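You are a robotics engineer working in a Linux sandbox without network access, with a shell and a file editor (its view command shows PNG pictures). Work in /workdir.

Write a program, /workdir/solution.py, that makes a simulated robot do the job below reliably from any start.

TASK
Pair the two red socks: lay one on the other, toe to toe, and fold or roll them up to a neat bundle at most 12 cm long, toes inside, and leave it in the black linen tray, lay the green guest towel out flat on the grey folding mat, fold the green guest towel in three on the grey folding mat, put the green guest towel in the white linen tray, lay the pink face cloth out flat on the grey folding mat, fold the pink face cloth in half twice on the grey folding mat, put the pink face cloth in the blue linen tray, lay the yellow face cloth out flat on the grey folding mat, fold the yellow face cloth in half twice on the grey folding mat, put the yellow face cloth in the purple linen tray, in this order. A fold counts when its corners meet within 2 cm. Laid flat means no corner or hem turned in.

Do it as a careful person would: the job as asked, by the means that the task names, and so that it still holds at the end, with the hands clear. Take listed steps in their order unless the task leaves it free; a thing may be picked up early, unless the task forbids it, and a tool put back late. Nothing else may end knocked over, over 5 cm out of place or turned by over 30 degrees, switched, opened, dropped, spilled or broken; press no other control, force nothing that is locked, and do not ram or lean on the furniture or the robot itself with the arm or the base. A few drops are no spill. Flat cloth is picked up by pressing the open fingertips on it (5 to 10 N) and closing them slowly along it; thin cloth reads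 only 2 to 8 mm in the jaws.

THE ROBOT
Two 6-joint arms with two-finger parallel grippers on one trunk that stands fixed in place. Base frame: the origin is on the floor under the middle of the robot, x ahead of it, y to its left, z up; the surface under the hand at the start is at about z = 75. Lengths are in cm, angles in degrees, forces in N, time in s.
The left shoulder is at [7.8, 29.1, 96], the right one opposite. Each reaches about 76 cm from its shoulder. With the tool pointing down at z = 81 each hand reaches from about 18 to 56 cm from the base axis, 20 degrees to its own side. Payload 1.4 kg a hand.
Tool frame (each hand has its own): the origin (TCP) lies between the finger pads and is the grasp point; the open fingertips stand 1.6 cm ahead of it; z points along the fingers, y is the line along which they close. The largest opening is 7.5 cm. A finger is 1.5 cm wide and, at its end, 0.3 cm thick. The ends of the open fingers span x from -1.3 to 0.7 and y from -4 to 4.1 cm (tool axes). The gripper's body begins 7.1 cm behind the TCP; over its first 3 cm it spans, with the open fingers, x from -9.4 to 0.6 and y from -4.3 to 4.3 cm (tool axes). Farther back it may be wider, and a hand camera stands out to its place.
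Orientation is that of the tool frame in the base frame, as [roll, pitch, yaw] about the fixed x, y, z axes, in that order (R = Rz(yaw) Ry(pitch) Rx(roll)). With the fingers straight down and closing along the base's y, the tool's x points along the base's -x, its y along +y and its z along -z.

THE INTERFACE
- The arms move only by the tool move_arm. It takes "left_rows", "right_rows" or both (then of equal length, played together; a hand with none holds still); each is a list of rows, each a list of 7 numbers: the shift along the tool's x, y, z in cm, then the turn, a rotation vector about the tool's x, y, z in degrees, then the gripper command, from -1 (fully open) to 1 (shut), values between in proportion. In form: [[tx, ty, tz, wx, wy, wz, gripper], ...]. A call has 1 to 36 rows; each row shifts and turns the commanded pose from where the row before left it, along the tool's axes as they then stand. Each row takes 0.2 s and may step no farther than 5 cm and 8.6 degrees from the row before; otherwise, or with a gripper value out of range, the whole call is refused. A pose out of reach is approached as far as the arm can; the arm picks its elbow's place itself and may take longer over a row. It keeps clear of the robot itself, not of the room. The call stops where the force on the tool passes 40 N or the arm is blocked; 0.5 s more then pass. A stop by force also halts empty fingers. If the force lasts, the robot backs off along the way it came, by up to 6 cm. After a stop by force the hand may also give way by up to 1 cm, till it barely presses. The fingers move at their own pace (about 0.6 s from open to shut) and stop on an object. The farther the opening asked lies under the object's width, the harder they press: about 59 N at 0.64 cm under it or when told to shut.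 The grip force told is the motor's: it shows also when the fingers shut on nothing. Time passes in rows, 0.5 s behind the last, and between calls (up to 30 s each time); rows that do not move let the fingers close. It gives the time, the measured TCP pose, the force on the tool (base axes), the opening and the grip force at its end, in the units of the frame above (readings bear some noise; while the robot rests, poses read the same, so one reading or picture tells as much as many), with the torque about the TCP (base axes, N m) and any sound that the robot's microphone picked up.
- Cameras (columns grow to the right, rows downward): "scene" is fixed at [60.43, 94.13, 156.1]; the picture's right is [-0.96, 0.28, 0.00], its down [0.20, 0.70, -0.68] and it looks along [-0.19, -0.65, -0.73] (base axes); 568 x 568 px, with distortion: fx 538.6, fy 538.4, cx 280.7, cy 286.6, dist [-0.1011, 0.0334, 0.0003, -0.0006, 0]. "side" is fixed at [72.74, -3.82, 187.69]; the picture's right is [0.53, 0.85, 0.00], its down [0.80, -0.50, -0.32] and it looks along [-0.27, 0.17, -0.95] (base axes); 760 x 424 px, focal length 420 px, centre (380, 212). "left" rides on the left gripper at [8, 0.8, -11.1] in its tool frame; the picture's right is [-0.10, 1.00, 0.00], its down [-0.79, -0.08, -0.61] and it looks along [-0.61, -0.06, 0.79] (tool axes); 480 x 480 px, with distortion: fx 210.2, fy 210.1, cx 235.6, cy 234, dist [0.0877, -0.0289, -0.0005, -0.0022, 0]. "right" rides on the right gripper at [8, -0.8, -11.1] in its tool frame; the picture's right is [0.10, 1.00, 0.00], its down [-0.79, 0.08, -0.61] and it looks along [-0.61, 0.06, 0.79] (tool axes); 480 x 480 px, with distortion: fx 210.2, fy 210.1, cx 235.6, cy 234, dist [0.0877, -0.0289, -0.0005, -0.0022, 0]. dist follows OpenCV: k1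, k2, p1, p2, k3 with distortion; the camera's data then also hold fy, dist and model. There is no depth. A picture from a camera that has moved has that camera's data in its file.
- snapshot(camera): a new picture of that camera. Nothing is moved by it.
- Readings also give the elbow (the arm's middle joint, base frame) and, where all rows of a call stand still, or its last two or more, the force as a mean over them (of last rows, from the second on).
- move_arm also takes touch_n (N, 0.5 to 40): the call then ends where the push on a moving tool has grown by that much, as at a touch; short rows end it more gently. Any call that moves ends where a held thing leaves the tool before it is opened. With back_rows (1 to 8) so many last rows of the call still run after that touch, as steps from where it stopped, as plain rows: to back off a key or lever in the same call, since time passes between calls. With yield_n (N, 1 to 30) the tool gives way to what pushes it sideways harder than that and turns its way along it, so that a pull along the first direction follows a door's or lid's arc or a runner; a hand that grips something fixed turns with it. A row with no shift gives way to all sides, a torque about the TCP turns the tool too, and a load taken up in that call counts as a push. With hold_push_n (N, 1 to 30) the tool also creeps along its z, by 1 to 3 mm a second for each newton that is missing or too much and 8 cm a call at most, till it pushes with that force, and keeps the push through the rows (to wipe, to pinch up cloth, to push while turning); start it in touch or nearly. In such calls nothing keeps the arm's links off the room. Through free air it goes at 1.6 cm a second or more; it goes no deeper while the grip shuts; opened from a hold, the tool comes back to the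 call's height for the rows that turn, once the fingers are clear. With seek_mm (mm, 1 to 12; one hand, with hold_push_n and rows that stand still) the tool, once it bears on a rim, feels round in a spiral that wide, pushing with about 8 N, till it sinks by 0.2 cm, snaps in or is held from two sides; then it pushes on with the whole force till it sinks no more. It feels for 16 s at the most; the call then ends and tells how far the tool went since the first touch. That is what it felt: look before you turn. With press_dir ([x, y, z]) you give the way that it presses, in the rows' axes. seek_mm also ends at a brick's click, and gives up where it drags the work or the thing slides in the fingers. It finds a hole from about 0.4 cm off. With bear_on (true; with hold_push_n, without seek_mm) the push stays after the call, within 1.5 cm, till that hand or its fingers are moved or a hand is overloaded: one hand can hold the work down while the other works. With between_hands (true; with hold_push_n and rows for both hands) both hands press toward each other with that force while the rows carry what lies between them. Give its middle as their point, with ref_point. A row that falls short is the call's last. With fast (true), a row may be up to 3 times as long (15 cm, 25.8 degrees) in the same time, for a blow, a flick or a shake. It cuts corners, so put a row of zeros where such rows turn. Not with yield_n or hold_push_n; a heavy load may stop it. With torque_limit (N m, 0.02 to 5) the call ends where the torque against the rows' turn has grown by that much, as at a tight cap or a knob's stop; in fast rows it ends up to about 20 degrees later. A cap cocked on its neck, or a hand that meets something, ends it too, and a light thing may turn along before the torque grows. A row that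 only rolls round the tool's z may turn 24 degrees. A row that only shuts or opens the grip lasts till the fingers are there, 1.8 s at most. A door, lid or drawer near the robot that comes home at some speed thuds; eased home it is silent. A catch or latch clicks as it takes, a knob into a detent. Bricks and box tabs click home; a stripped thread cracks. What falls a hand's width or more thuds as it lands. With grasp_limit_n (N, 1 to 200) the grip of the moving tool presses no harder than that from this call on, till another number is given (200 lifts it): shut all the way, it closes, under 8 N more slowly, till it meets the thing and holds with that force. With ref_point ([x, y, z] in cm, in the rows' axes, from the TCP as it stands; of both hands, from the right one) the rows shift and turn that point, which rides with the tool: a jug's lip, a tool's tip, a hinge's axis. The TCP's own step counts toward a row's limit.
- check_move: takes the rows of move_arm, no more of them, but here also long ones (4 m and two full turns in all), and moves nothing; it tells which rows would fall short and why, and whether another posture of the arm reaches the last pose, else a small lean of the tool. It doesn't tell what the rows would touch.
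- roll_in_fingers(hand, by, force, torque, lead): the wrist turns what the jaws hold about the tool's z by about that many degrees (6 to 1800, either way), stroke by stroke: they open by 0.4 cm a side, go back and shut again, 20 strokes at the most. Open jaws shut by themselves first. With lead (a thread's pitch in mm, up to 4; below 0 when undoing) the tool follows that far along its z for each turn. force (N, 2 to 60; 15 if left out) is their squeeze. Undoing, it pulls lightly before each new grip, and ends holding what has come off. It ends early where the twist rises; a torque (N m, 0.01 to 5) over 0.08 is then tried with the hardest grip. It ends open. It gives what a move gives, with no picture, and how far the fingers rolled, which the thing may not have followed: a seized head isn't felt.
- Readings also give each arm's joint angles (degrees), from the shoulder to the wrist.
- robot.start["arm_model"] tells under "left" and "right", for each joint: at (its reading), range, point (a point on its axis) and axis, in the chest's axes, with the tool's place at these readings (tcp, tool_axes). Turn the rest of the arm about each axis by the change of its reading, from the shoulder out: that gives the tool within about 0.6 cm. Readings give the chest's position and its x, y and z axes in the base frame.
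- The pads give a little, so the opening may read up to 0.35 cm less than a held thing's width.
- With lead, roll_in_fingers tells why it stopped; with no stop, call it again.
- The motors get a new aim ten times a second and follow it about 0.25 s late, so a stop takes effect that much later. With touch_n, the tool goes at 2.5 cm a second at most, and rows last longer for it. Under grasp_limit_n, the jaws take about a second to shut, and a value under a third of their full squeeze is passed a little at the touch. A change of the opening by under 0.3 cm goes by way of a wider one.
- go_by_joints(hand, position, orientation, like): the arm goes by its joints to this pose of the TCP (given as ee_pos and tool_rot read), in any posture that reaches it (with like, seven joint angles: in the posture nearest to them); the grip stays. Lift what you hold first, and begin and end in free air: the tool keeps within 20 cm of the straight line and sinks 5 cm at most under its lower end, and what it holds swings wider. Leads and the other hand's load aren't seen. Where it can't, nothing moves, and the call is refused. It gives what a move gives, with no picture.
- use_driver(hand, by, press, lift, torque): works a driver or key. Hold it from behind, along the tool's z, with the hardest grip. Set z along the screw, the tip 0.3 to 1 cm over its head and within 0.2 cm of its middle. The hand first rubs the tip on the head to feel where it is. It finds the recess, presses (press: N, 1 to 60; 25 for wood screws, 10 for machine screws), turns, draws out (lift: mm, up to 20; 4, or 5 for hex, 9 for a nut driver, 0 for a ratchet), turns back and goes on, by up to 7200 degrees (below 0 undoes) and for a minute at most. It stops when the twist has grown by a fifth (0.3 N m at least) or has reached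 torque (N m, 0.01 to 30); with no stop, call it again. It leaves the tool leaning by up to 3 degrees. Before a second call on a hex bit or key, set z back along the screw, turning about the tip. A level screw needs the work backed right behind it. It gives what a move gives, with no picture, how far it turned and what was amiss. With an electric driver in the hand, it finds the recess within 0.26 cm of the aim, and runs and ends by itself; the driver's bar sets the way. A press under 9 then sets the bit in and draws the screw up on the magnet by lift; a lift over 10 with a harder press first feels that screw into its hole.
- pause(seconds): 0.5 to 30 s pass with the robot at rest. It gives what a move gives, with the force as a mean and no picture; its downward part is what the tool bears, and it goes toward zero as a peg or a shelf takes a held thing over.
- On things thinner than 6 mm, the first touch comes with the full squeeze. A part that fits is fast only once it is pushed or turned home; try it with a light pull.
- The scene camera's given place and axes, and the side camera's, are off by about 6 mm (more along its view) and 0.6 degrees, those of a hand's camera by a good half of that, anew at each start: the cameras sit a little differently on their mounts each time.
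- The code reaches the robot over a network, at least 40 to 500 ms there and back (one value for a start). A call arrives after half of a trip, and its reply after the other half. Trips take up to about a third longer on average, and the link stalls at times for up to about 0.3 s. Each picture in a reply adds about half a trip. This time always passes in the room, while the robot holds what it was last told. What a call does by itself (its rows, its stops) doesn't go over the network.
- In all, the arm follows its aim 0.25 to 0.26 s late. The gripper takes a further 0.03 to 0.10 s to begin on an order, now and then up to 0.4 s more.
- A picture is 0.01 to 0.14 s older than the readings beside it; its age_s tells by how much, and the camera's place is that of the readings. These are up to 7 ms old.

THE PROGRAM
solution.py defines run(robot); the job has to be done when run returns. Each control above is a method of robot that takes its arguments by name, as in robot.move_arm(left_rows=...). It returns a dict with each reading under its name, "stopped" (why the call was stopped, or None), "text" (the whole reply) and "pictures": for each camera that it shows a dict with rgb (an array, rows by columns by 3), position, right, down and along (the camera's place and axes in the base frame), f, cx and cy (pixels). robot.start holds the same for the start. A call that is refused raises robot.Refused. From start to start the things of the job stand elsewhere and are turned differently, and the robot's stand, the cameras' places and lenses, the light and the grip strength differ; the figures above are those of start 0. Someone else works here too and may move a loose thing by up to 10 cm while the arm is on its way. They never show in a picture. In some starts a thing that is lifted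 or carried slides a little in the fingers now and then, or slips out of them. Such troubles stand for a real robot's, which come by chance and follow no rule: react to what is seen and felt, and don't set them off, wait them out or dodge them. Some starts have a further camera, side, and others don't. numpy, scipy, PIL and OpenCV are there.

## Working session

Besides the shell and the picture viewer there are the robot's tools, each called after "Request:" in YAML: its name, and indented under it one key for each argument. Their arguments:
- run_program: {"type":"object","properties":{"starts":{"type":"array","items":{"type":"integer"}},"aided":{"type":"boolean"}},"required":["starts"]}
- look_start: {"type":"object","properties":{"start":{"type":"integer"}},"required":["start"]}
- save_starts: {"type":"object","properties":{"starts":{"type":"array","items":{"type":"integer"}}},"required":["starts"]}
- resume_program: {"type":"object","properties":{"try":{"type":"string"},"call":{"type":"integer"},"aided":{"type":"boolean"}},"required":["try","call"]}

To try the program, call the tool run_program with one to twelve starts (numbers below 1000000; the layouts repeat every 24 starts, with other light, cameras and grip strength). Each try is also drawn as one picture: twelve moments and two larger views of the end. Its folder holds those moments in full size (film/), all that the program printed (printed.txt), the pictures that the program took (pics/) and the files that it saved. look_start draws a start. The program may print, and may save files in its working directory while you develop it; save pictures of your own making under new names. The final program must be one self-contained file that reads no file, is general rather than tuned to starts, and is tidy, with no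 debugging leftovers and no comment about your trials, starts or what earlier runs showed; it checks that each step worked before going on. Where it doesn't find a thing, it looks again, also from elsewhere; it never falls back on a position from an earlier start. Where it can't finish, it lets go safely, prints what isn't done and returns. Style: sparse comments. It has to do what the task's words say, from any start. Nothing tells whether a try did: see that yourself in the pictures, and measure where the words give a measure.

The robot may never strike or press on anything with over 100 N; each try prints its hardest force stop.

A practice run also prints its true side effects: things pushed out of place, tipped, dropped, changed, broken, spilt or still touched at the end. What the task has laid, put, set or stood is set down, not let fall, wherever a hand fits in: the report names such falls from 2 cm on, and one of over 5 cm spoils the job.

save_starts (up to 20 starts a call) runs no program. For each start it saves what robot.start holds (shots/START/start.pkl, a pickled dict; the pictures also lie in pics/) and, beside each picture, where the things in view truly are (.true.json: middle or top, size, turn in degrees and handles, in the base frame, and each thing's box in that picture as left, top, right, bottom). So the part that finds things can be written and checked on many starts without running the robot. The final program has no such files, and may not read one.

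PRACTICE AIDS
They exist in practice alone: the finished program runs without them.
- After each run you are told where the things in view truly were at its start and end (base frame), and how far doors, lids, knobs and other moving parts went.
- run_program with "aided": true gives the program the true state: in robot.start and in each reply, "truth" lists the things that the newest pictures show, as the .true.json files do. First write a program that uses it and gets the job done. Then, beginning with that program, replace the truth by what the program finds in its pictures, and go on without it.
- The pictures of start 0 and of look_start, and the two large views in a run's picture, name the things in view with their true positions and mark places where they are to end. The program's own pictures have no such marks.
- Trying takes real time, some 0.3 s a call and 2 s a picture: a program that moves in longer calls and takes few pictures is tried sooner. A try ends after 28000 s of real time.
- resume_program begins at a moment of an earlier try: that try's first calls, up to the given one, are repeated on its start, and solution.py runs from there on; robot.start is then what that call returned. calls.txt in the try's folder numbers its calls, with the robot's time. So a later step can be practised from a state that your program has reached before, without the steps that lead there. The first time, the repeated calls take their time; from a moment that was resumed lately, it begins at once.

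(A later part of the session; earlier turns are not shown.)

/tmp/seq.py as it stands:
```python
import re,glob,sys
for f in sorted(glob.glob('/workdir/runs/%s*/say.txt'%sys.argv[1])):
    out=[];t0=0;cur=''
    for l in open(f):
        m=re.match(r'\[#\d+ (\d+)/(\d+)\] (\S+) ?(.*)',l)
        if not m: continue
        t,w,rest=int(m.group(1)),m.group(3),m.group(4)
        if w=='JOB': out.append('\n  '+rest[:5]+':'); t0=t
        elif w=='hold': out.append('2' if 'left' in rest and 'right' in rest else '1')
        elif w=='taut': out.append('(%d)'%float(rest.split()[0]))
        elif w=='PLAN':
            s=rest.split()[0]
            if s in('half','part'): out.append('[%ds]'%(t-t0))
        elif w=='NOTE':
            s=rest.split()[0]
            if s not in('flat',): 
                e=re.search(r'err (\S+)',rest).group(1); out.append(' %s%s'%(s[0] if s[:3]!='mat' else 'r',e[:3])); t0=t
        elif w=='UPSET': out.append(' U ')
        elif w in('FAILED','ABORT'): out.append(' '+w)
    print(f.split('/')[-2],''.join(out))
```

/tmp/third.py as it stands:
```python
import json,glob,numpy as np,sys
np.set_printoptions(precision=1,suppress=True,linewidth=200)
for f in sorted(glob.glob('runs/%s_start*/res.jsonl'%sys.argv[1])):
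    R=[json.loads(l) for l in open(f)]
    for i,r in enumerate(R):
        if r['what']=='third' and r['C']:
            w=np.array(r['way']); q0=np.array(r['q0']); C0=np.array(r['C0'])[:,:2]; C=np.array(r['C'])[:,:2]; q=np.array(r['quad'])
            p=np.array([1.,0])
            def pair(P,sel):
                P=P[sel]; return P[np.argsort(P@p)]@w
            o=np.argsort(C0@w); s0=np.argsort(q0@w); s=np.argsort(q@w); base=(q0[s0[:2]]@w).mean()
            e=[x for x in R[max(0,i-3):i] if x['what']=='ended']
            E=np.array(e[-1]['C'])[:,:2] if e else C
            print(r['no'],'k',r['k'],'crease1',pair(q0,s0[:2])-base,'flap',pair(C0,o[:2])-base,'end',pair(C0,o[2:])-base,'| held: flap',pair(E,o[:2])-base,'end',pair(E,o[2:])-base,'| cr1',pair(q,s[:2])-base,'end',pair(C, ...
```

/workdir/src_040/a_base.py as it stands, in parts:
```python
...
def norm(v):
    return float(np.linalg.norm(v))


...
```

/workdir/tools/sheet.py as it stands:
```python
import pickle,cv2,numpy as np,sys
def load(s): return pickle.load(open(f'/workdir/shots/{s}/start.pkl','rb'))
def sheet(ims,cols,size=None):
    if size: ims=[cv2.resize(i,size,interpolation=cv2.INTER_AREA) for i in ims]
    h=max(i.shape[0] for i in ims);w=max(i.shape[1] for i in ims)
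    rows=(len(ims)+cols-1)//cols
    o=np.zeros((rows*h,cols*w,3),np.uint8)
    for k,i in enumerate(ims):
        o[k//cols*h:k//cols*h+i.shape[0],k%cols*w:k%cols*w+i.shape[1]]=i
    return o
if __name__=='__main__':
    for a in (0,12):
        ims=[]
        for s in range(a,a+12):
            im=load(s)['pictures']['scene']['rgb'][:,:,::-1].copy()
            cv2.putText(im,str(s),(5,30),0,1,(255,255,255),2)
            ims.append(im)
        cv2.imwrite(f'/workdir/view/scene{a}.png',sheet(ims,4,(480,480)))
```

```bash
cd /workdir; python3 /tmp/seq.py 040; grep -h "SOCKS stowed\|SOCKS fold" runs/040_start*/say.txt | cut -c1-90 | awk '{printf "%s | ", $0; if ($4=="stowed") print ""}'
```

```text
040_start144 
  socks:
  pink :2(15)[37s] h3.1 U 2(20)[38s] h1.7 q1.9 s1.3
  yello:12(16)2(18)2(16)2(20)[159s] h2.1 q2.0 s1.9
  pink :112(31)2(18)2(20)[153s] h2.1 q1.8 s1.0
  yello:12 ABORT
040_start145 
  socks:
  green:12(42)2(33)2(32)2(42)12(35)22(33)2(35)2(35)2(43)12(37)2(35)2(34)[456s] p1.0 t2.3 r2.2 s12. U 12(25)2(37)2(35)[122s] p1.2 ABORT
040_start146 
  socks:
  pink :12(19)2(18)[95s] h1.5 q2.5 r3.6 U 12(15)2(20)[103s] h1.3 q2.6 r3.2 U 12(15)12(20)[121s] h1.6 q1.6 s3.0
  yello:112(30)2 U 2(19)[142s] h1.7 q2.7 r4.5 U 12 ABORT
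040_start148 
  socks:
  pink :12(28)2(18)2(18)2(19)[212s] h1.0 q1.9 s4.0
  yello:12(28)2(18)2(19)[190s] h2.3 q2.1 s2.3
  pink :12(13)21212(20) U 2(20)2(20)2 ABORT
040_start149 
  socks:
  green:12(32)2(40)2(38)2(34)12(43)2(35)2(34)[314s] p1.2 t3.9 r3.8 s10. U 12(17)2(31)2(26)12(33)2(35)2(35)[298s] p1.7 ABORT
040_start151 
  socks:
  green:12(31)2(43)2(38)2(35)12(32)112(42)2(33)2(39)2(31)122(38)12(29)2(30)[563s] p1.8 t2.6 s10. U 112(32)2(24)2 ABORT
040_start156 
  socks:
  pink :2(14)2(16)2(22)2(20)[143s] h2.2 q2.9 r1.8 aNon s3.1
  yello:2(19)2(20)2(20)[100s] h1.7 q1.9 s3.3
  pink :112(19)2(19)[109s] h2.4 q2.4 r2.6 aNon s3.0
  yello:12(8)12(20)2 ABORT
040_start157 
  socks:
  pink :212(21)2(21)[121s] h2.6 q1.9 s1.8
  yello:12(25)2(17)2(19)[150s] h1.7 q2.3 r3.5 U 12(23)2(15)2(20)[132s] h1.8 q1.6 s2.1
  pink :12(11)2(16)2(21)2(15)1 ABORT
040_start161 
  socks: U 
  pink :12(31)2(18)2(30)2(20)[164s] h2.6 q11. U 12(30)2(18)2(20)[135s] h2.1 q1.8 s3.3
  yello:12(22)2(19)2(20)[143s] h7.5 U 2(21)2(20)[83s] h3.1 U  ABORT
040_start163 
  socks:
  pink :2(18)2(20)[65s] h2.2 q2.6 r2.9 aNon U 12(21)2(19)[91s] h1.6 q1.7 s3.0
  yello:2(17)2(19)[67s] h1.9 q2.0 s2.1
  pink :12(12)112(20)[120s] h2.5 q2.1 aNon s3.1
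  yello:112(8)2(11)2(17)2(18) ABORT
040_start165 
  socks:
  green:12(30)2(35)[88s] p1.6 t3.6 r3.4 s8.1 U 112(34)2(42)2(34)[156s] p10. U 12(36)2(33)2(35)[135s] aNon[0s] aNon[0s] aNon[0s] p10. U 2(34)22(38)2(34)2(35)2(35)[184s] p8.0 U  ABORT
040_start166 
  socks:
  green:112(34)2(32)2(33)2(34)[171s] p1.5 t4.2 r9.1 U 1212(9)2(25)2(38)2(43)12(42)2(33)2(35)22(39)12(34)2(33)2(35)2(34)[519s] p1.3 ABORT
[#23 48/375] SOCKS fold 122.04 17.53 [1.9,0.9,1.0,1.1,1.6] | [#32 65/598] SOCKS fold 82.32 10.69 [0.9,1.2,0.7,0.6,1.6] | [#47 95/1601] SOCKS stowed 83.44 10.86 [1.2,1.6,0.7,0.7,1.5] | 
[#22 45/477] SOCKS fold 108.6 17.42 [4.3,2.0,1.4,1.5,2.1] | [#31 60/686] SOCKS fold 69.24 9.97 [1.7,1.7,0.9,1.3,2.4] | [#46 91/1301] SOCKS stowed 75.8 10.14 [1.9,1.6,0.8,1.6,2.4] | 
[#23 49/267] SOCKS fold 181.48 27.69 [1.5,1.5,0.8,1.1,0.6] | [#32 66/439] SOCKS fold 111.24 17.86 [6.0,1.2,0.6,1.2,1.7] | [#41 83/648] SOCKS fold 67.96 9.0 [4.9,1.3,0.4,1.1,1.8] | [#56 112/1210] SOCKS stowed 73.4 10.57 [5.1,1.3,0.4,1.2,2.1] | 
[#20 43/333] SOCKS fold 117.36 16.39 [5.7,1.0,0.5,1.6,1.8] | [#29 58/517] SOCKS fold 67.6 9.32 [4.4,1.0,0.3,1.5,3.1] | [#44 88/1113] SOCKS stowed 73.44 11.22 [4.4,1.5,0.3,1.2,3.8] | 
[#21 56/402] SOCKS fold 107.8 16.59 [2.9,1.4,0.9,1.3,1.7] | [#30 75/660] SOCKS fold 68.04 10.06 [1.9,1.7,0.6,1.0,1.9] | [#45 108/1346] SOCKS stowed 73.24 10.32 [2.8,1.8,0.8,0.8,2.0] | 
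[#22 48/447] SOCKS fold 108.44 16.54 [2.3,2.2,0.8,1.7,2.6] | [#31 64/658] SOCKS fold 71.6 10.53 [1.7,2.2,0.7,1.7,2.8] | [#46 92/1171] SOCKS stowed 88.92 10.33 [2.1,2.2,0.6,1.8,2.7] | 
[#20 43/397] SOCKS fold 110.12 17.68 [2.8,0.9,1.0,1.4,2.0] | [#29 59/623] SOCKS fold 68.64 9.96 [1.8,1.1,0.8,0.8,1.9] | [#44 89/1316] SOCKS stowed 80.88 12.41 [2.5,1.7,0.9,1.6,2.0] | 
[#20 44/338] SOCKS fold 109.8 17.22 [2.1,2.1,1.1,1.3,2.7] | [#30 62/555] SOCKS fold 74.24 9.04 [1.6,2.1,1.1,1.0,2.8] | [#45 95/1212] SOCKS stowed 74.48 10.75 [1.7,2.5,0.5,1.3,3.5] | 
[#15 36/164] SOCKS fold 185.72 27.86 [1.1,1.8,1.3,1.7,1.3] | [#17 38/169] SOCKS fold 185.16 27.85 [1.1,1.8,1.3,1.7,1.3] | [#19 40/174] SOCKS fold 185.12 27.88 [1.1,1.8,1.3,1.7,1.3] | [#50 119/817] SOCKS fold 106.28 16.59 [2.3,2.0,1.0,1.6,1.7] | [#59 138/1074] SOCKS fold 65.44 8.83 [2.0,2.2,0.8,0.8,1.8] | [#74 175/1640] SOCKS stowed 66.6 8.92 [1.9,2.1,1.2,0.7,1.5] | 
[#20 42/291] SOCKS fold 105.28 16.84 [4.2,1.5,1.0,1.4,2.2] | [#29 57/472] SOCKS fold 69.48 9.92 [2.3,1.5,0.8,0.9,2.5] | [#44 84/1041] SOCKS stowed 75.92 10.53 [2.9,1.4,0.9,1.6,2.4] | 
[#22 44/305] SOCKS fold 100.96 16.35 [2.1,2.3,1.0,1.5,2.3] | [#31 59/506] SOCKS fold 65.8 9.25 [3.6,1.8,0.8,1.1,2.9] | [#46 86/1032] SOCKS stowed 76.72 10.07 [3.9,1.9,0.5,1.0,2.9] | 
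[#21 44/305] SOCKS fold 111.32 16.41 [6.5,1.7,0.8,1.8,2.5] | [#30 63/526] SOCKS fold 61.48 8.71 [4.4,1.9,0.4,1.8,3.0] | [#45 90/1069] SOCKS stowed 81.6 11.48 [4.3,1.9,0.2,1.6,3.1] | 
```

```bash
cd /workdir; cat > /tmp/st2.py <<'E'
import json,glob,numpy as np,sys
np.set_printoptions(precision=1,suppress=True,linewidth=220,floatmode='fixed',sign=' ')
for f in sorted(glob.glob('/workdir/runs/%s_start*/res.jsonl'%sys.argv[1])):
    R=[json.loads(l) for l in open(f)]; L=None
    for i,r in enumerate(R):
        if r['what']=='half' and r['C']:
            C0=np.array(r['C0'])[:,:2]; C=np.array(r['C'])[:,:2]; w=np.array(r['way']); s=-np.array([-w[1],w[0]])
            o=np.argsort(C0@w); st=o[:2][np.argsort(-C0[o[:2]]@s)]; mv=o[2:][np.argsort(-C0[o[2:]]@s)]
            L=st[0],mv[0],mv[1],st[1]; B=np.array([w,s]).T; h=(C[L[1]]-C[L[0]])@B,(C[L[2]]-C[L[3]])@B
            print('\n%3d k%3d tuck %.1f sh %.1f | L2-L1 %s L3-L4 %s'%(r['no'],r['k'],r['V']['tuck'],r['V']['short'],h[0],h[1]),end='')
        if r['what'] in('quarter','mat_quarter','stowed') and r['C'] and 'face' in r['name']:
            Q=np.array(r['C']); q=np.array(r['quad'])
            if r['what']!='quarter':
                s=-np.array(r['way']); s/=np.linalg.norm(s); w=np.array([-s[1],s[0]]); B=np.array([w,s]).T
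            D=(Q[:,:2]-Q[L[0],:2])@B; V=r['V']
            g=[x['gap'] for x in R[:i] if x['what']=='pinch'][-1]
            print('\n      %-8s %-22s gap %.2f L2 %s L3 %s L4 %s z %s err %.1f'%(r['what'][:8],' '.join('%s%s'%(k[:2],V[k]) for k in (('inset','wide','past') if r['what']=='quarter' else ('sbite','hdip','run','open')) if k in V),g,D[L[1]],D[L[2]],D[L[3]],Q[list(L),2]-75.3,r['err']),end='')
E
python3 /tmp/st2.py 040
```

```text
144 k 26 tuck 1.0 sh 0.6 | L2-L1 [-0.1  1.3] L3-L4 [-2.3  2.2]
144 k 36 tuck 1.3 sh 0.6 | L2-L1 [ 0.4  1.2] L3-L4 [-0.5  1.7]
      quarter  in2.2 wi1.1 pa0.9      gap 0.72 L2 [ 0.2  1.3] L3 [-0.7  1.8] L4 [-0.8  0.5] z [ 0.3  0.8  2.3  2.2] err 1.9
      stowed   sb4.8 hd36.0 ru4.0 op3.5 gap 1.29 L2 [-0.2 -0.1] L3 [-0.3  0.2] L4 [-0.8 -1.1] z [ 0.4  1.1  2.4  2.4] err 1.4
144 k 72 tuck 1.3 sh 0.3 | L2-L1 [ 0.5  0.4] L3-L4 [-1.4  1.6]
      quarter  in2.2 wi0.7 pa0.9      gap 0.97 L2 [-0.0  0.8] L3 [-0.4  2.0] L4 [ 0.7  0.3] z [ 0.4  1.1  2.1  3.1] err 2.0
      stowed   sb3.8 hd36.0 ru5.5 op3.5 gap 1.22 L2 [ 0.5  0.7] L3 [ 0.2  0.6] L4 [ 1.0 -1.2] z [ 0.7  1.8  2.3  3.2] err 2.0
144 k107 tuck 1.3 sh 0.6 | L2-L1 [ 0.8  1.5] L3-L4 [-1.0  1.9]
      quarter  in2.2 wi0.7 pa0.9      gap 0.62 L2 [ 0.7  1.6] L3 [-0.2  1.7] L4 [ 1.1  1.5] z [ 0.3  0.6  1.3  2.0] err 1.9
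      stowed   sb4.8 hd26.0 ru4.0 op3.5 gap 1.54 L2 [-0.3 -0.8] L3 [-0.5 -0.7] L4 [ 0.5 -0.6] z [ 0.4  1.0  1.6  2.2] err 1.0
146 k 34 tuck 1.0 sh 0.6 | L2-L1 [ 1.2  0.9] L3-L4 [ 0.3  1.3]
      quarter  in2.2 wi1.1 pa0.4      gap 1.01 L2 [ 0.9  0.9] L3 [-0.7  0.5] L4 [-1.2 -0.6] z [ 0.6  1.5  1.8  2.2] err 2.6
      mat_quar sb4.8 hd26.0 ru4.0 op2.0 gap 1.32 L2 [ 0.8  1.4] L3 [-0.1  0.0] L4 [-1.0 -1.7] z [ 0.7  1.7  2.0  2.5] err 3.7
146 k 60 tuck 1.0 sh 0.3 | L2-L1 [ 0.7  0.6] L3-L4 [ 0.4  1.3]
      quarter  in2.2 wi1.1 pa0.4      gap 0.85 L2 [ 0.6  0.7] L3 [-1.5  0.2] L4 [-1.8 -0.5] z [ 0.3  0.7  0.3  1.1] err 2.7
      mat_quar sb4.8 hd26.0 ru5.5 op2.0 gap 1.82 L2 [ 1.8  0.8] L3 [ 0.4 -0.3] L4 [-0.4 -1.6] z [ 0.4  0.9  1.2  1.7] err 3.3
146 k 88 tuck 1.0 sh 0.3 | L2-L1 [ 0.6  0.8] L3-L4 [ 0.5  1.5]
      quarter  in2.2 wi1.1 pa0.4      gap 0.78 L2 [ 0.3  0.8] L3 [-1.1  1.2] L4 [-0.8 -0.3] z [ 0.3  0.8  1.2  3.0] err 1.6
      stowed   sb3.8 hd36.0 ru5.5 op2.0 gap 1.82 L2 [ 1.1  0.4] L3 [-0.3 -0.4] L4 [-0.4 -2.3] z [ 0.4  2.0  1.7  3.2] err 3.1
146 k123 tuck 1.0 sh 0.6 | L2-L1 [ 1.7  0.2] L3-L4 [ 0.2  1.2]
      quarter  in2.2 wi0.7 pa0.4      gap 0.55 L2 [ 1.2  0.6] L3 [-0.5  0.5] L4 [-0.8 -1.3] z [ 0.3  1.2  1.5  2.8] err 2.7
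      mat_quar sb4.8 hd26.0 ru5.5 op3.5 gap 1.37 L2 [ 0.9  0.8] L3 [ 0.1 -0.8] L4 [-0.8 -3.4] z [ 0.3  1.4  1.9  3.1] err 4.6
148 k 43 tuck 1.0 sh 0.6 | L2-L1 [ 0.7  0.8] L3-L4 [-0.2  0.9]
      quarter  in2.2 wi0.7 pa0.4      gap 0.61 L2 [ 0.7  0.7] L3 [-1.1  0.8] L4 [-0.8 -0.5] z [ 0.5  0.9  0.3  1.8] err 1.9
      stowed   sb3.8 hd26.0 ru4.0 op3.5 gap 1.78 L2 [ 0.6  0.7] L3 [-1.2 -1.0] L4 [-1.7 -2.6] z [ 0.8  1.5  0.7  2.0] err 4.0
148 k 85 tuck 1.0 sh 0.3 | L2-L1 [ 0.0  1.1] L3-L4 [-1.8  1.5]
      quarter  in2.2 wi0.7 pa0.9      gap 1.00 L2 [ 0.1  1.3] L3 [-1.4  1.5] L4 [ 0.4  0.4] z [ 0.3  0.5  1.3  3.0] err 2.1
      stowed   sb3.8 hd26.0 ru4.0 op3.5 gap 1.53 L2 [ 0.4  1.4] L3 [-0.7  0.7] L4 [ 0.3 -0.9] z [ 0.4  0.6  1.7  3.2] err 2.3
156 k 38 tuck 1.3 sh 0.3 | L2-L1 [ 0.5  1.3] L3-L4 [-1.0  2.0]
      quarter  in3.2 wi1.1 pa0.9      gap 1.57 L2 [ 0.4  1.4] L3 [-1.4  2.6] L4 [-0.7  1.0] z [ 0.3  0.7  2.0  2.8] err 3.0
      mat_quar sb4.8 hd36.0 ru4.0 op2.0 gap 1.37 L2 [-0.1  0.7] L3 [-1.0  1.3] L4 [-1.0 -0.5] z [ 0.2  0.9  2.4  2.8] err 1.8
      stowed   sb4.8 hd36.0 ru5.5 op3.5 gap 1.23 L2 [-0.4 -0.2] L3 [-0.3 -0.3] L4 [-1.3 -2.8] z [ 1.3  2.1  3.2  2.7] err 3.1
156 k 77 tuck 1.3 sh 0.6 | L2-L1 [ 0.5  0.9] L3-L4 [-1.0  1.4]
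      quarter  in3.2 wi1.1 pa0.4      gap 0.57 L2 [-0.0  1.0] L3 [-1.1  0.8] L4 [ 0.1 -0.7] z [ 0.4  1.3  2.1  3.0] err 1.9
      stowed   sb3.8 hd36.0 ru4.0 op3.5 gap 1.83 L2 [ 0.3  0.3] L3 [ 0.2 -1.0] L4 [ 0.6 -3.0] z [ 0.9  2.1  2.2  3.2] err 3.3
156 k109 tuck 1.3 sh 0.6 | L2-L1 [ 0.2  0.7] L3-L4 [-1.9  1.5]
      quarter  in2.2 wi0.7 pa0.4      gap 0.64 L2 [-0.2  0.9] L3 [-0.7  1.4] L4 [ 1.4  0.1] z [ 0.3  0.8  1.9  3.3] err 2.4
      mat_quar sb3.8 hd36.0 ru4.0 op2.0 gap 1.11 L2 [ 0.0  1.1] L3 [-0.0  1.4] L4 [ 1.6 -0.7] z [ 0.3  0.9  1.9  3.4] err 2.6
      stowed   sb4.8 hd36.0 ru4.0 op2.0 gap 1.49 L2 [ 0.1  1.1] L3 [-0.1  0.5] L4 [ 1.5 -1.6] z [ 0.5  1.6  2.3  3.5] err 3.1
157 k 34 tuck 1.3 sh 0.3 | L2-L1 [ 0.3  0.9] L3-L4 [-2.1  1.6]
      quarter  in3.2 wi0.7 pa0.9      gap 0.69 L2 [ 0.3  1.2] L3 [-0.1  1.4] L4 [ 1.5  0.2] z [ 0.3  0.6  1.2  2.4] err 2.0
      stowed   sb4.8 hd36.0 ru4.0 op2.0 gap 1.61 L2 [ 0.6  1.6] L3 [ 0.4  1.5] L4 [ 1.5  0.0] z [ 0.4  0.4  1.4  2.5] err 1.8
157 k 70 tuck 1.3 sh 0.6 | L2-L1 [ 0.6  1.5] L3-L4 [-0.5  1.7]
      quarter  in2.2 wi1.1 pa0.4      gap 1.05 L2 [ 0.7  1.6] L3 [-1.1  0.6] L4 [-0.7 -0.4] z [ 0.3  0.5  1.5  2.0] err 2.3
      mat_quar sb4.8 hd36.0 ru4.0 op2.0 gap 1.17 L2 [ 0.5  3.5] L3 [-0.8  1.5] L4 [-1.0  0.5] z [ 0.3  0.3  1.2  2.0] err 3.6
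157 k 99 tuck 1.3 sh 0.6 | L2-L1 [ 0.2  1.3] L3-L4 [ 0.0  1.8]
      quarter  in3.2 wi1.1 pa0.9      gap 0.65 L2 [ 0.3  1.3] L3 [-1.1  1.2] L4 [-0.2 -0.2] z [ 0.3  0.8  0.9  2.0] err 1.7
      stowed   sb3.8 hd26.0 ru4.0 op2.0 gap 1.24 L2 [ 0.2  1.2] L3 [ 0.1  1.4] L4 [-0.0 -0.7] z [ 0.4  0.8  1.4  2.1] err 2.1
161 k 45 tuck 1.3 sh 0.6 | L2-L1 [ 0.0  1.3] L3-L4 [-0.9  2.5]
      quarter  in2.2 wi1.1 pa0.4      gap 1.29 L2 [ 0.0  1.2] L3 [ -1.2 -10.6] L4 [-1.4 -5.4] z [ 0.8  1.3  1.6  1.8] err 11.9
161 k 69 tuck 1.0 sh 0.3 | L2-L1 [-0.2  1.0] L3-L4 [ 1.2  1.8]
      quarter  in2.2 wi1.1 pa0.4      gap 1.01 L2 [-0.1  1.3] L3 [ 0.0  1.0] L4 [-0.7 -0.4] z [ 0.3  0.6  1.8  2.3] err 1.8
      stowed   sb3.8 hd36.0 ru4.0 op2.0 gap 1.31 L2 [ 0.4  0.6] L3 [ 0.7 -1.1] L4 [ 0.0 -2.7] z [ 0.9  3.0  2.3  2.4] err 3.3
161 k102 tuck 1.0 sh 0.3 | L2-L1 [-1.5  0.4] L3-L4 [ 7.2  2.2]
161 k115 tuck 1.3 sh 0.6 | L2-L1 [-0.3  0.9] L3-L4 [ 2.3  2.2]
163 k 29 tuck 1.0 sh 0.3 | L2-L1 [ 0.6  1.7] L3-L4 [-0.9  2.1]
      quarter  in2.2 wi1.1 pa0.4      gap 0.67 L2 [ 0.4  1.7] L3 [-0.7  0.7] L4 [ 0.9 -0.9] z [ 0.3  1.2  2.6  2.1] err 2.6
      mat_quar sb3.8 hd36.0 ru4.0 op3.5 gap 1.10 L2 [ 0.1  2.3] L3 [-0.6  0.3] L4 [ 0.4 -0.6] z [ 0.3  1.0  1.8  2.2] err 2.9
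163 k 60 tuck 1.3 sh 0.6 | L2-L1 [ 0.9  1.3] L3-L4 [-0.4  1.6]
      quarter  in2.2 wi0.7 pa0.4      gap 0.81 L2 [ 0.9  1.2] L3 [-0.3  1.1] L4 [ 0.4 -0.5] z [ 0.5  0.9  2.1  2.1] err 1.8
      stowed   sb3.8 hd36.0 ru5.5 op3.5 gap 1.84 L2 [ 0.6  0.7] L3 [-0.2 -0.7] L4 [-0.1 -2.3] z [ 1.2  1.8  2.2  2.2] err 3.0
163 k 88 tuck 1.0 sh 0.3 | L2-L1 [ 1.1  1.6] L3-L4 [-0.2  1.7]
      quarter  in3.2 wi0.7 pa0.9      gap 0.70 L2 [ 1.4  1.4] L3 [-0.5  2.0] L4 [ 0.4  1.1] z [ 0.4  0.8  0.9  2.7] err 2.1
      stowed   sb4.8 hd26.0 ru4.0 op2.0 gap 1.41 L2 [ 1.0  1.2] L3 [ 0.2  1.2] L4 [-0.0 -0.7] z [ 0.6  1.1  1.6  3.0] err 2.2
163 k122 tuck 1.0 sh 0.6 | L2-L1 [ 0.7  0.9] L3-L4 [-1.9  1.8]
      quarter  in2.2 wi1.1 pa0.4      gap 0.67 L2 [ 0.1  1.2] L3 [-0.4  1.8] L4 [ 1.2  0.4] z [ 0.3  1.0  1.7  3.5] err 2.2
      stowed   sb4.8 hd36.0 ru5.5 op2.0 gap 1.95 L2 [ 0.3  0.9] L3 [ 1.2  0.6] L4 [ 2.4 -1.4] z [ 0.4  2.2  2.4  3.6] err 3.1
```

```bash
cd /workdir; cat > /tmp/st3.py <<'E'
import json,glob,numpy as np,sys
np.set_printoptions(precision=1,suppress=True,linewidth=220,floatmode='fixed',sign=' ')
rows=[]
for f in sorted(glob.glob('/workdir/runs/%s_start*/res.jsonl'%sys.argv[1])):
    R=[json.loads(l) for l in open(f)]; L=None
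    for i,r in enumerate(R):
        if r['what']=='half' and r['C']:
            C0=np.array(r['C0'])[:,:2]; w=np.array(r['way']); s=-np.array([-w[1],w[0]])
            o=np.argsort(C0@w); st=o[:2][np.argsort(-C0[o[:2]]@s)]; mv=o[2:][np.argsort(-C0[o[2:]]@s)]
            L=[st[0],mv[0],mv[1],st[1]]
        if r['what'] in('mat_quarter','stowed') and r['C'] and 'face' in r['name']:
            T={x.get('tag',x['what']):x for x in R[max(0,i-6):i] if x['what'] in('track','pinch')}
            out=list(r['grips'].values())[0][2]; s0=-np.array([np.cos(np.radians(out)),np.sin(np.radians(out)),0]); s1=-np.r_[r['way'],0]; s1/=np.linalg.norm(s1)
            def rel(C,s): C=np.array(C)[L]; return (C[1:]-C[0])@s
            a=rel(r['C0'],s0); V=r['V']
            H=np.array(T['hang']['C'])[L]; d=np.linalg.norm(H-T['hang']['tip'],axis=1)
            row=[rel(T['slid']['C'],s0)-a,rel(T['shut']['C'],s0)-a,rel(T['hang']['C'],np.array([0,0,-1.]))-a,rel(T['laid']['C'],s1)-a,rel(r['C'],s1)-a]
            mv=((np.array(T['slid']['C'])-r['C0'])[L[0]]@s0,(np.array(T['shut']['C'])-r['C0'])[L[0]]@s0,(np.array(r['C'])-T['laid']['C'])[L[0]]@s1)
            print(r['no'],r['what'][:3],'b%.1f h%d r%.1f o%.1f gap %.1f'%(V['sbite'],V['hdip'],V['run'],V['open'],T['pinch']['gap']),*row,'L1 moved',np.array(mv),'hang %.1f'%d[0]); rows.append(row)
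print(np.mean(rows,0)); print(np.std(rows,0))
E
python3 /tmp/st3.py 040; python3 /tmp/third.py 040; grep -h "handle" runs/040_start{145,149,151,165,166}/say.txt; grep -h "TRACK\|NOTE \(mat_third\|stowed\|third\)" runs/040_start{145,151}/say.txt | cut -c1-230
```

```text
144 sto b4.8 h36 r4.0 o3.5 gap 1.3 [ 0.1  0.1 -0.0] [ 0.1 -0.4 -0.4] [-2.4 -3.4 -3.9] [-1.4 -1.6 -1.5] [-1.4 -1.6 -1.5] L1 moved [ 0.3  0.6  0.1] hang 11.6
144 sto b3.8 h36 r5.5 o3.5 gap 1.2 [ 0.0  0.0  0.0] [-0.1 -0.2 -0.3] [-1.3 -3.3 -4.6] [-0.0 -1.4 -1.5] [-0.1 -1.4 -1.5] L1 moved [ 0.0  0.4  0.0] hang 11.8
144 sto b4.8 h26 r4.0 o3.5 gap 1.5 [ 0.0  0.0  0.0] [-0.1 -0.2 -0.2] [-2.8 -3.4 -4.2] [-2.4 -2.4 -2.1] [-2.4 -2.4 -2.2] L1 moved [ 0.0  0.2  0.1] hang 11.2
146 mat b4.8 h26 r4.0 o2.0 gap 1.3 [-0.0  0.0  0.0] [-0.1  0.0 -0.1] [-1.4 -3.1 -4.3] [ 0.7 -0.5 -1.0] [ 0.6 -0.5 -1.2] L1 moved [ 0.2  0.5  0.1] hang 12.6
146 mat b4.8 h26 r5.5 o2.0 gap 1.8 [-0.0  0.0  0.0] [ 0.1  0.1  0.0] [-0.5 -2.0 -3.3] [ 0.2 -0.8 -1.4] [ 0.2 -0.8 -1.5] L1 moved [ 0.6  0.8  0.0] hang 12.2
146 sto b3.8 h36 r5.5 o2.0 gap 1.8 [ 0.0  0.0  0.0] [-0.0 -0.1 -0.1] [-1.0 -3.1 -4.4] [-0.4 -1.7 -2.1] [-0.4 -1.6 -2.1] L1 moved [ 0.0  0.1 -0.0] hang 12.9
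146 mat b4.8 h26 r5.5 o3.5 gap 1.4 [ 0.0  0.0 -0.0] [ 0.0  0.0 -0.3] [-1.5 -3.3 -4.8] [ 0.2 -1.3 -2.1] [ 0.3 -1.3 -2.2] L1 moved [ 0.2  1.0  0.0] hang 12.7
148 sto b3.8 h26 r4.0 o3.5 gap 1.8 [ 0.0  0.0  0.0] [ 0.0 -0.1 -0.2] [-1.0 -3.0 -4.5] [-0.1 -1.9 -2.2] [ 0.0 -1.8 -2.2] L1 moved [-0.0 -0.0 -0.0] hang 12.3
148 sto b3.8 h26 r4.0 o3.5 gap 1.5 [ 0.0  0.0  0.0] [ 0.0  0.1  0.1] [-0.5 -2.0 -3.2] [ 0.1 -0.8 -1.4] [ 0.1 -0.8 -1.3] L1 moved [-0.0 -0.0 -0.0] hang 11.0
156 mat b4.8 h36 r4.0 o2.0 gap 1.4 [-0.0  0.0  0.1] [-0.1 -0.2 -0.2] [-1.9 -3.4 -3.9] [-0.7 -1.4 -1.6] [-0.7 -1.4 -1.5] L1 moved [-0.0  0.6  0.0] hang 11.1
156 sto b4.8 h36 r5.5 o3.5 gap 1.2 [ 0.1 -0.0  0.0] [ 0.1 -0.2 -0.2] [-2.1 -3.6 -5.2] [-0.9 -1.6 -2.4] [-0.9 -1.6 -2.4] L1 moved [ 0.3  0.6  0.0] hang 12.2
156 sto b3.8 h36 r4.0 o3.5 gap 1.8 [ 0.0  0.0  0.0] [-0.1 -0.1 -0.2] [-1.3 -3.2 -5.1] [-0.6 -1.8 -2.3] [-0.7 -1.9 -2.3] L1 moved [-0.0  0.1  0.0] hang 11.9
156 mat b3.8 h36 r4.0 o2.0 gap 1.1 [-0.0  0.1  0.1] [-0.0  0.1  0.1] [-1.0 -1.9 -3.9] [ 0.2  0.2 -0.8] [ 0.2  0.1 -0.8] L1 moved [ 0.0  0.0  0.1] hang 11.8
156 sto b4.8 h36 r4.0 o2.0 gap 1.5 [ 0.0  0.1  0.1] [ 0.0  0.1  0.3] [-1.1 -3.3 -4.8] [-0.0 -1.0 -1.1] [-0.0 -0.9 -0.9] L1 moved [ 0.0  0.1  0.0] hang 11.6
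157 sto b4.8 h36 r4.0 o2.0 gap 1.6 [ 0.0  0.0 -0.0] [ 0.0  0.0 -0.1] [-1.0 -1.9 -2.8] [ 0.4  0.1 -0.1] [ 0.4  0.1 -0.1] L1 moved [ 0.0  0.0  0.4] hang 9.6
157 mat b4.8 h36 r4.0 o2.0 gap 1.2 [ 0.0 -0.1  0.0] [ 0.1 -0.0  0.3] [-1.7 -3.6 -4.2] [ 2.0  0.9  0.7] [ 2.0  0.9  0.8] L1 moved [ 0.2  0.3  0.0] hang 12.7
157 sto b3.8 h26 r4.0 o2.0 gap 1.2 [-0.1 -0.1 -0.1] [-0.1 -0.1 -0.1] [-0.7 -0.9 -2.3] [-0.1  0.2 -0.6] [-0.1  0.2 -0.5] L1 moved [ 0.1  0.3  0.1] hang 11.6
161 sto b3.8 h36 r4.0 o2.0 gap 1.3 [ 0.0  0.0  0.0] [ 0.0 -0.2 -0.3] [-0.7 -3.1 -3.8] [-0.7 -2.1 -2.0] [-0.7 -2.1 -2.3] L1 moved [ 0.0  0.0 -0.0] hang 13.0
163 mat b3.8 h36 r4.0 o3.5 gap 1.1 [ 0.0  0.0  0.0] [-0.0 -0.0 -0.0] [-1.0 -2.6 -3.0] [ 0.5 -0.4  0.0] [ 0.6 -0.3  0.2] L1 moved [ 0.0 -0.0  0.0] hang 12.4
163 sto b3.8 h36 r5.5 o3.5 gap 1.8 [ 0.0  0.0 -0.0] [ 0.0  0.0  0.0] [-1.1 -3.6 -4.2] [-0.5 -1.8 -1.8] [-0.5 -1.8 -1.8] L1 moved [-0.0 -0.0 -0.1] hang 12.2
163 sto b4.8 h26 r4.0 o2.0 gap 1.4 [ 0.0  0.0  0.0] [ 0.0  0.0  0.0] [-0.8 -2.0 -4.3] [-0.1 -0.7 -1.8] [-0.2 -0.8 -1.8] L1 moved [ 0.0  0.6  0.1] hang 10.1
163 sto b4.8 h36 r5.5 o2.0 gap 1.9 [ 0.1  0.1  0.2] [ 0.0  0.1 -0.2] [-1.6 -3.2 -5.4] [-0.3 -1.1 -2.1] [-0.3 -1.1 -1.9] L1 moved [ 0.1  0.6  0.0] hang 11.7
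[[ 0.0  0.0  0.0]
 [-0.0 -0.1 -0.1]
 [-1.3 -2.9 -4.1]
 [-0.2 -1.0 -1.4]
 [-0.2 -1.0 -1.4]]
[[ 0.0  0.1  0.1]
 [ 0.1  0.1  0.2]
 [ 0.6  0.7  0.8]
 [ 0.8  0.8  0.8]
 [ 0.8  0.8  0.9]]
145 k 74 crease1 [-0.4  0.4] flap [11.5 13.1] end [26.8 26.4] | held: flap [11.6 10.5] end [2.4 5. ] | cr1 [-0.3  1.2] end [0.8 2.3] flap [11.7 12.3] cr2 [12.1 13.5] err 2.329 top 79.6
149 k 54 crease1 [-0.1  0.1] flap [ 0.3 -0. ] end [14.6 14. ] | held: flap [9.5 7.8] end [21.8 17.4] | cr1 [9.4 7.9] end [22.1 17.5] flap [9.4 7.8] cr2 [23.1 21.5] err 3.915 top 77.9
151 k 80 crease1 [-1.  1.] flap [10.2 12.8] end [27.4 27.4] | held: flap [10.4 10.9] end [1.9 5.1] | cr1 [-1.  -0.2] end [-1.4  1.9] flap [10.5 11.6] cr2 [12.1 13.4] err 2.631 top 79.4
165 k 37 crease1 [-0.2  0.2] flap [12.1 11.6] end [26.  25.5] | held: flap [10.9  9.9] end [3.2 5.1] | cr1 [-0.2  0.3] end [0.  0.6] flap [11.2 10. ] cr2 [12.3 13.2] err 3.614 top 78.5
166 k 45 crease1 [-0.5  0.5] flap [11.5 11.9] end [26.4 26.4] | held: flap [11.7  8.7] end [1.9 4.8] | cr1 [-0.5 -0.1] end [1.2 1.3] flap [11.8  9.5] cr2 [12.4 13.4] err 4.28 top 79.7
[#284 648/3169] handle 96.91 40.0 -3.83
[#208 553/2796] handle -98.48 40.0 -1.47
[#304 725/3318] handle -88.39 40.0 -2.19
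[#134 275/1761] handle -89.39 40.0 -1.81
[#265 611/3066] NOTE third True [26.4,12.4,25.8,12.3] misfit 0.57 off 1.21 err 2.33 0.33 79.6 [[49.4,-6.6,76.9],[25.5,-7.9,79.6],[23.7,3.0,76.1],[47.9,3.4,78.1]]
[#273 628/3104] TRACK shut spread 24.6 [[21.6,-3.7,0.6],[-1.1,-5.6,3.5],[-1.4,4.9,0.1],[20.1,6.4,1.8]]
[#274 631/3118] TRACK hang spread 25.4 [[6.0,-3.4,-22.1],[-3.0,-7.0,-0.2],[-1.5,4.4,-0.4],[6.5,5.7,-20.1]]
[#275 636/3138] TRACK laid spread 26.9 [[23.6,-4.3,0.5],[-1.3,-6.6,0.1],[-1.1,4.9,0.3],[21.3,8.0,-0.7]]
[#282 644/3162] NOTE mat_third False [25.8,13.9,27.3,13.9] misfit 1.58 off 2.07 err 2.29 0.36 78.5 [[51.2,-6.9,77.5],[26.3,-10.0,77.0],[24.9,2.4,76.2],[48.7,5.3,76.3]]
[#288 657/3186] TRACK slid spread 27.9 [[13.2,-8.9,0.1],[-11.7,-12.0,-0.4],[-13.1,0.4,-1.2],[10.7,3.3,-1.1]]
[#290 663/3211] TRACK shut spread 27.8 [[13.0,-8.5,-0.0],[-11.9,-11.5,-0.4],[-13.1,1.1,-1.1],[10.0,3.7,-0.9]]
[#294 667/3236] TRACK hang spread 20.0 [[8.5,0.5,-13.1],[-6.2,-0.7,-14.9],[-0.6,8.2,-8.9],[8.8,5.4,-3.2]]
[#295 671/3254] TRACK laid spread 22.6 [[12.8,-10.9,1.0],[-9.5,-12.3,1.5],[-3.5,-9.0,-1.6],[8.3,1.3,-1.4]]
[#301 679/3277] NOTE stowed False [21.3,13.9,24.8,14.0] misfit 4.36 off 3.89 err 12.37 0.29 81.8 [[40.3,25.6,78.3],[17.6,24.3,78.8],[23.9,27.5,75.7],[36.0,38.0,75.8]]
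[#301 679/3277] TRACK stowed spread 23.1 [[10.9,-3.2,2.9],[-11.9,-4.6,3.4],[-5.6,-1.4,0.3],[6.5,9.2,0.4]]
[#298 716/3301] NOTE third True [25.8,13.1,26.2,13.6] misfit 0.91 off 0.96 err 2.63 0.33 79.4 [[24.1,9.6,78.1],[46.4,8.1,79.4],[46.9,-1.6,78.0],[23.1,-2.4,76.2]]
[#308 734/3334] TRACK slid spread 25.8 [[-11.4,9.7,0.7],[11.0,8.2,1.9],[11.5,-1.5,0.5],[-12.3,-2.3,-1.3]]
[#310 740/3354] TRACK shut spread 25.7 [[-11.6,9.5,0.7],[10.9,8.3,2.1],[11.5,-1.2,0.5],[-12.2,-2.5,-1.2]]
[#314 744/3377] TRACK hang spread 20.3 [[-6.6,1.9,-14.6],[7.4,1.6,-11.1],[10.1,-2.1,-3.8],[-4.4,-6.0,-10.2]]
[#315 748/3393] TRACK laid spread 20.0 [[-5.0,12.3,1.6],[8.9,10.4,2.5],[11.8,1.7,-0.6],[0.2,7.0,-0.9]]
[#319 756/3413] NOTE stowed False [20.4,16.9,17.6,15.0] misfit 3.07 off 7.63 err 10.58 0.24 82.2 [[27.7,33.2,78.7],[41.5,31.3,79.5],[44.3,22.5,76.4],[32.7,27.9,76.1]]
[#319 756/3413] TRACK stowed spread 19.9 [[-8.8,4.5,3.3],[5.0,2.6,4.1],[7.8,-6.2,1.0],[-3.8,-0.8,0.7]]
```

```bash
cd /workdir; ls runs/040_start166/v | sed -n 30,48p | tr '\n' ' '; grep -A22 "PLAN third" runs/040_start166/say.txt | head -24 | cut -c1-220; python3 tools/vs.py 4 400 '040_start166/v/03[789]*' '040_start166/v/04[0-7]*'
```

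```text
030_green.pkl 031_close.pkl 032_close.pkl 033_green.pkl 034_close.pkl 035_close.pkl 036_drift.pkl 037_extra.pkl 038_extra.pkl 039_green.pkl 040_close.pkl 041_close.pkl 042_drift.pkl 043_extra.pkl 044_extra.pkl 045_green.pkl 046_corner.pkl 047_corner.pkl 048_close.pkl [#138 293/1847] PLAN third 2.7 ['left','right'] [-0.0,1.0] {'short': 0.4}
[#141 302/1861] close left [-0.3,0.0] 0.0 yaw/lean -15.2 14.55
[#142 302/1862] close right [0.0,0.0] 0.0 yaw/lean 60.8 14.55
[#143 305/1873] down [46.7,17.6,75.6] [-1.8,0.4,4.1] [25.1,16.5,75.9] [-0.4,-0.1,2.4]
[#144 309/1899] shut [46.2,15.9,75.8] [-0.3,1.2,3.9] 0.47 11.7 [27.0,15.6,75.9] [-0.9,-0.8,5.0] 0.49 7.5
[#147 312/1921] drift left [0.0,0.6] 0.09000000357627869 0.81
[#147 312/1921] drift right [-0.1,0.0] 0.0 0.97
[#147 312/1921] drift true left [-0.3,-0.3] seen None
[#147 312/1921] drift true right [-0.2,0.3] seen [-0.1,0.0]
[#148 315/1935] over [-0.7,-0.1,0.3] [-1.8,0.9,0.5] 0.47 [0.5,0.1,0.1] [0.2,-0.8,1.6] 0.33
[#153 322/1962] NOTE third True [26.7,13.0,25.7,13.4] misfit 0.85 off 1.49 err 4.28 0.34 79.7 [[24.5,3.3,76.3],[49.1,1.2,77.6],[50.0,-7.0,78.2],[27.8,-7.3,77.4]]
[#157 327/1973] PLAN rehearse 0.05 ['left'] [-0.1,1.0] {'sbite': 3.8,'sdip': 20.0,'ahead': 0.3,'hdip': 26.0,'scoop': 1}
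[#159 331/1981] close left [0.0,-0.5] 0.0 yaw/lean 2.52 40.0
[#160 333/1984] down [37.5,2.7,77.6] [-1.2,0.9,1.2]
[#161 336/1992] TRACK slid spread 27.6 [[-13.1,3.0,-1.2],[11.5,0.9,-0.1],[12.4,-7.3,0.7],[-9.8,-7.6,-0.1]]
[#163 341/2020] shut [37.7,0.1,77.5] [-0.4,0.4,0.5] 0.68 45.7
[#163 341/2020] TRACK shut spread 27.3 [[-12.7,3.2,-1.1],[11.5,1.4,0.3],[12.4,-7.3,0.6],[-9.9,-7.6,-0.1]]
[#164 343/2033] TRACK hang spread 19.8 [[-5.3,8.1,-6.6],[9.2,5.4,-2.2],[9.4,2.0,-10.2],[-7.1,-0.6,-11.7]]
[#165 346/2054] in [0.2,-1.2,1.2] [-0.2,-1.7,3.5] 0.68
[#165 346/2054] TRACK laid spread 20.6 [[-2.4,-3.8,-2.1],[7.9,-1.1,-1.9],[10.7,-9.1,-1.2],[-9.9,-9.9,-0.7]]
[#169 351/2075] NOTE mat_third False [18.0,14.3,23.5,11.9] misfit 3.2 off 7.15 err 9.15 0.24 80.8 [[35.4,-4.0,75.6],[45.7,-1.1,75.7],[48.5,-9.2,76.5],[27.0,-9.7,77.0]]
[#169 351/2075] UPSET the green guest towel lies askew
[#174 361/2092]    cand [(0.43,0.7),(0.18,5.5),(0.49,1.2)]
--
11
```

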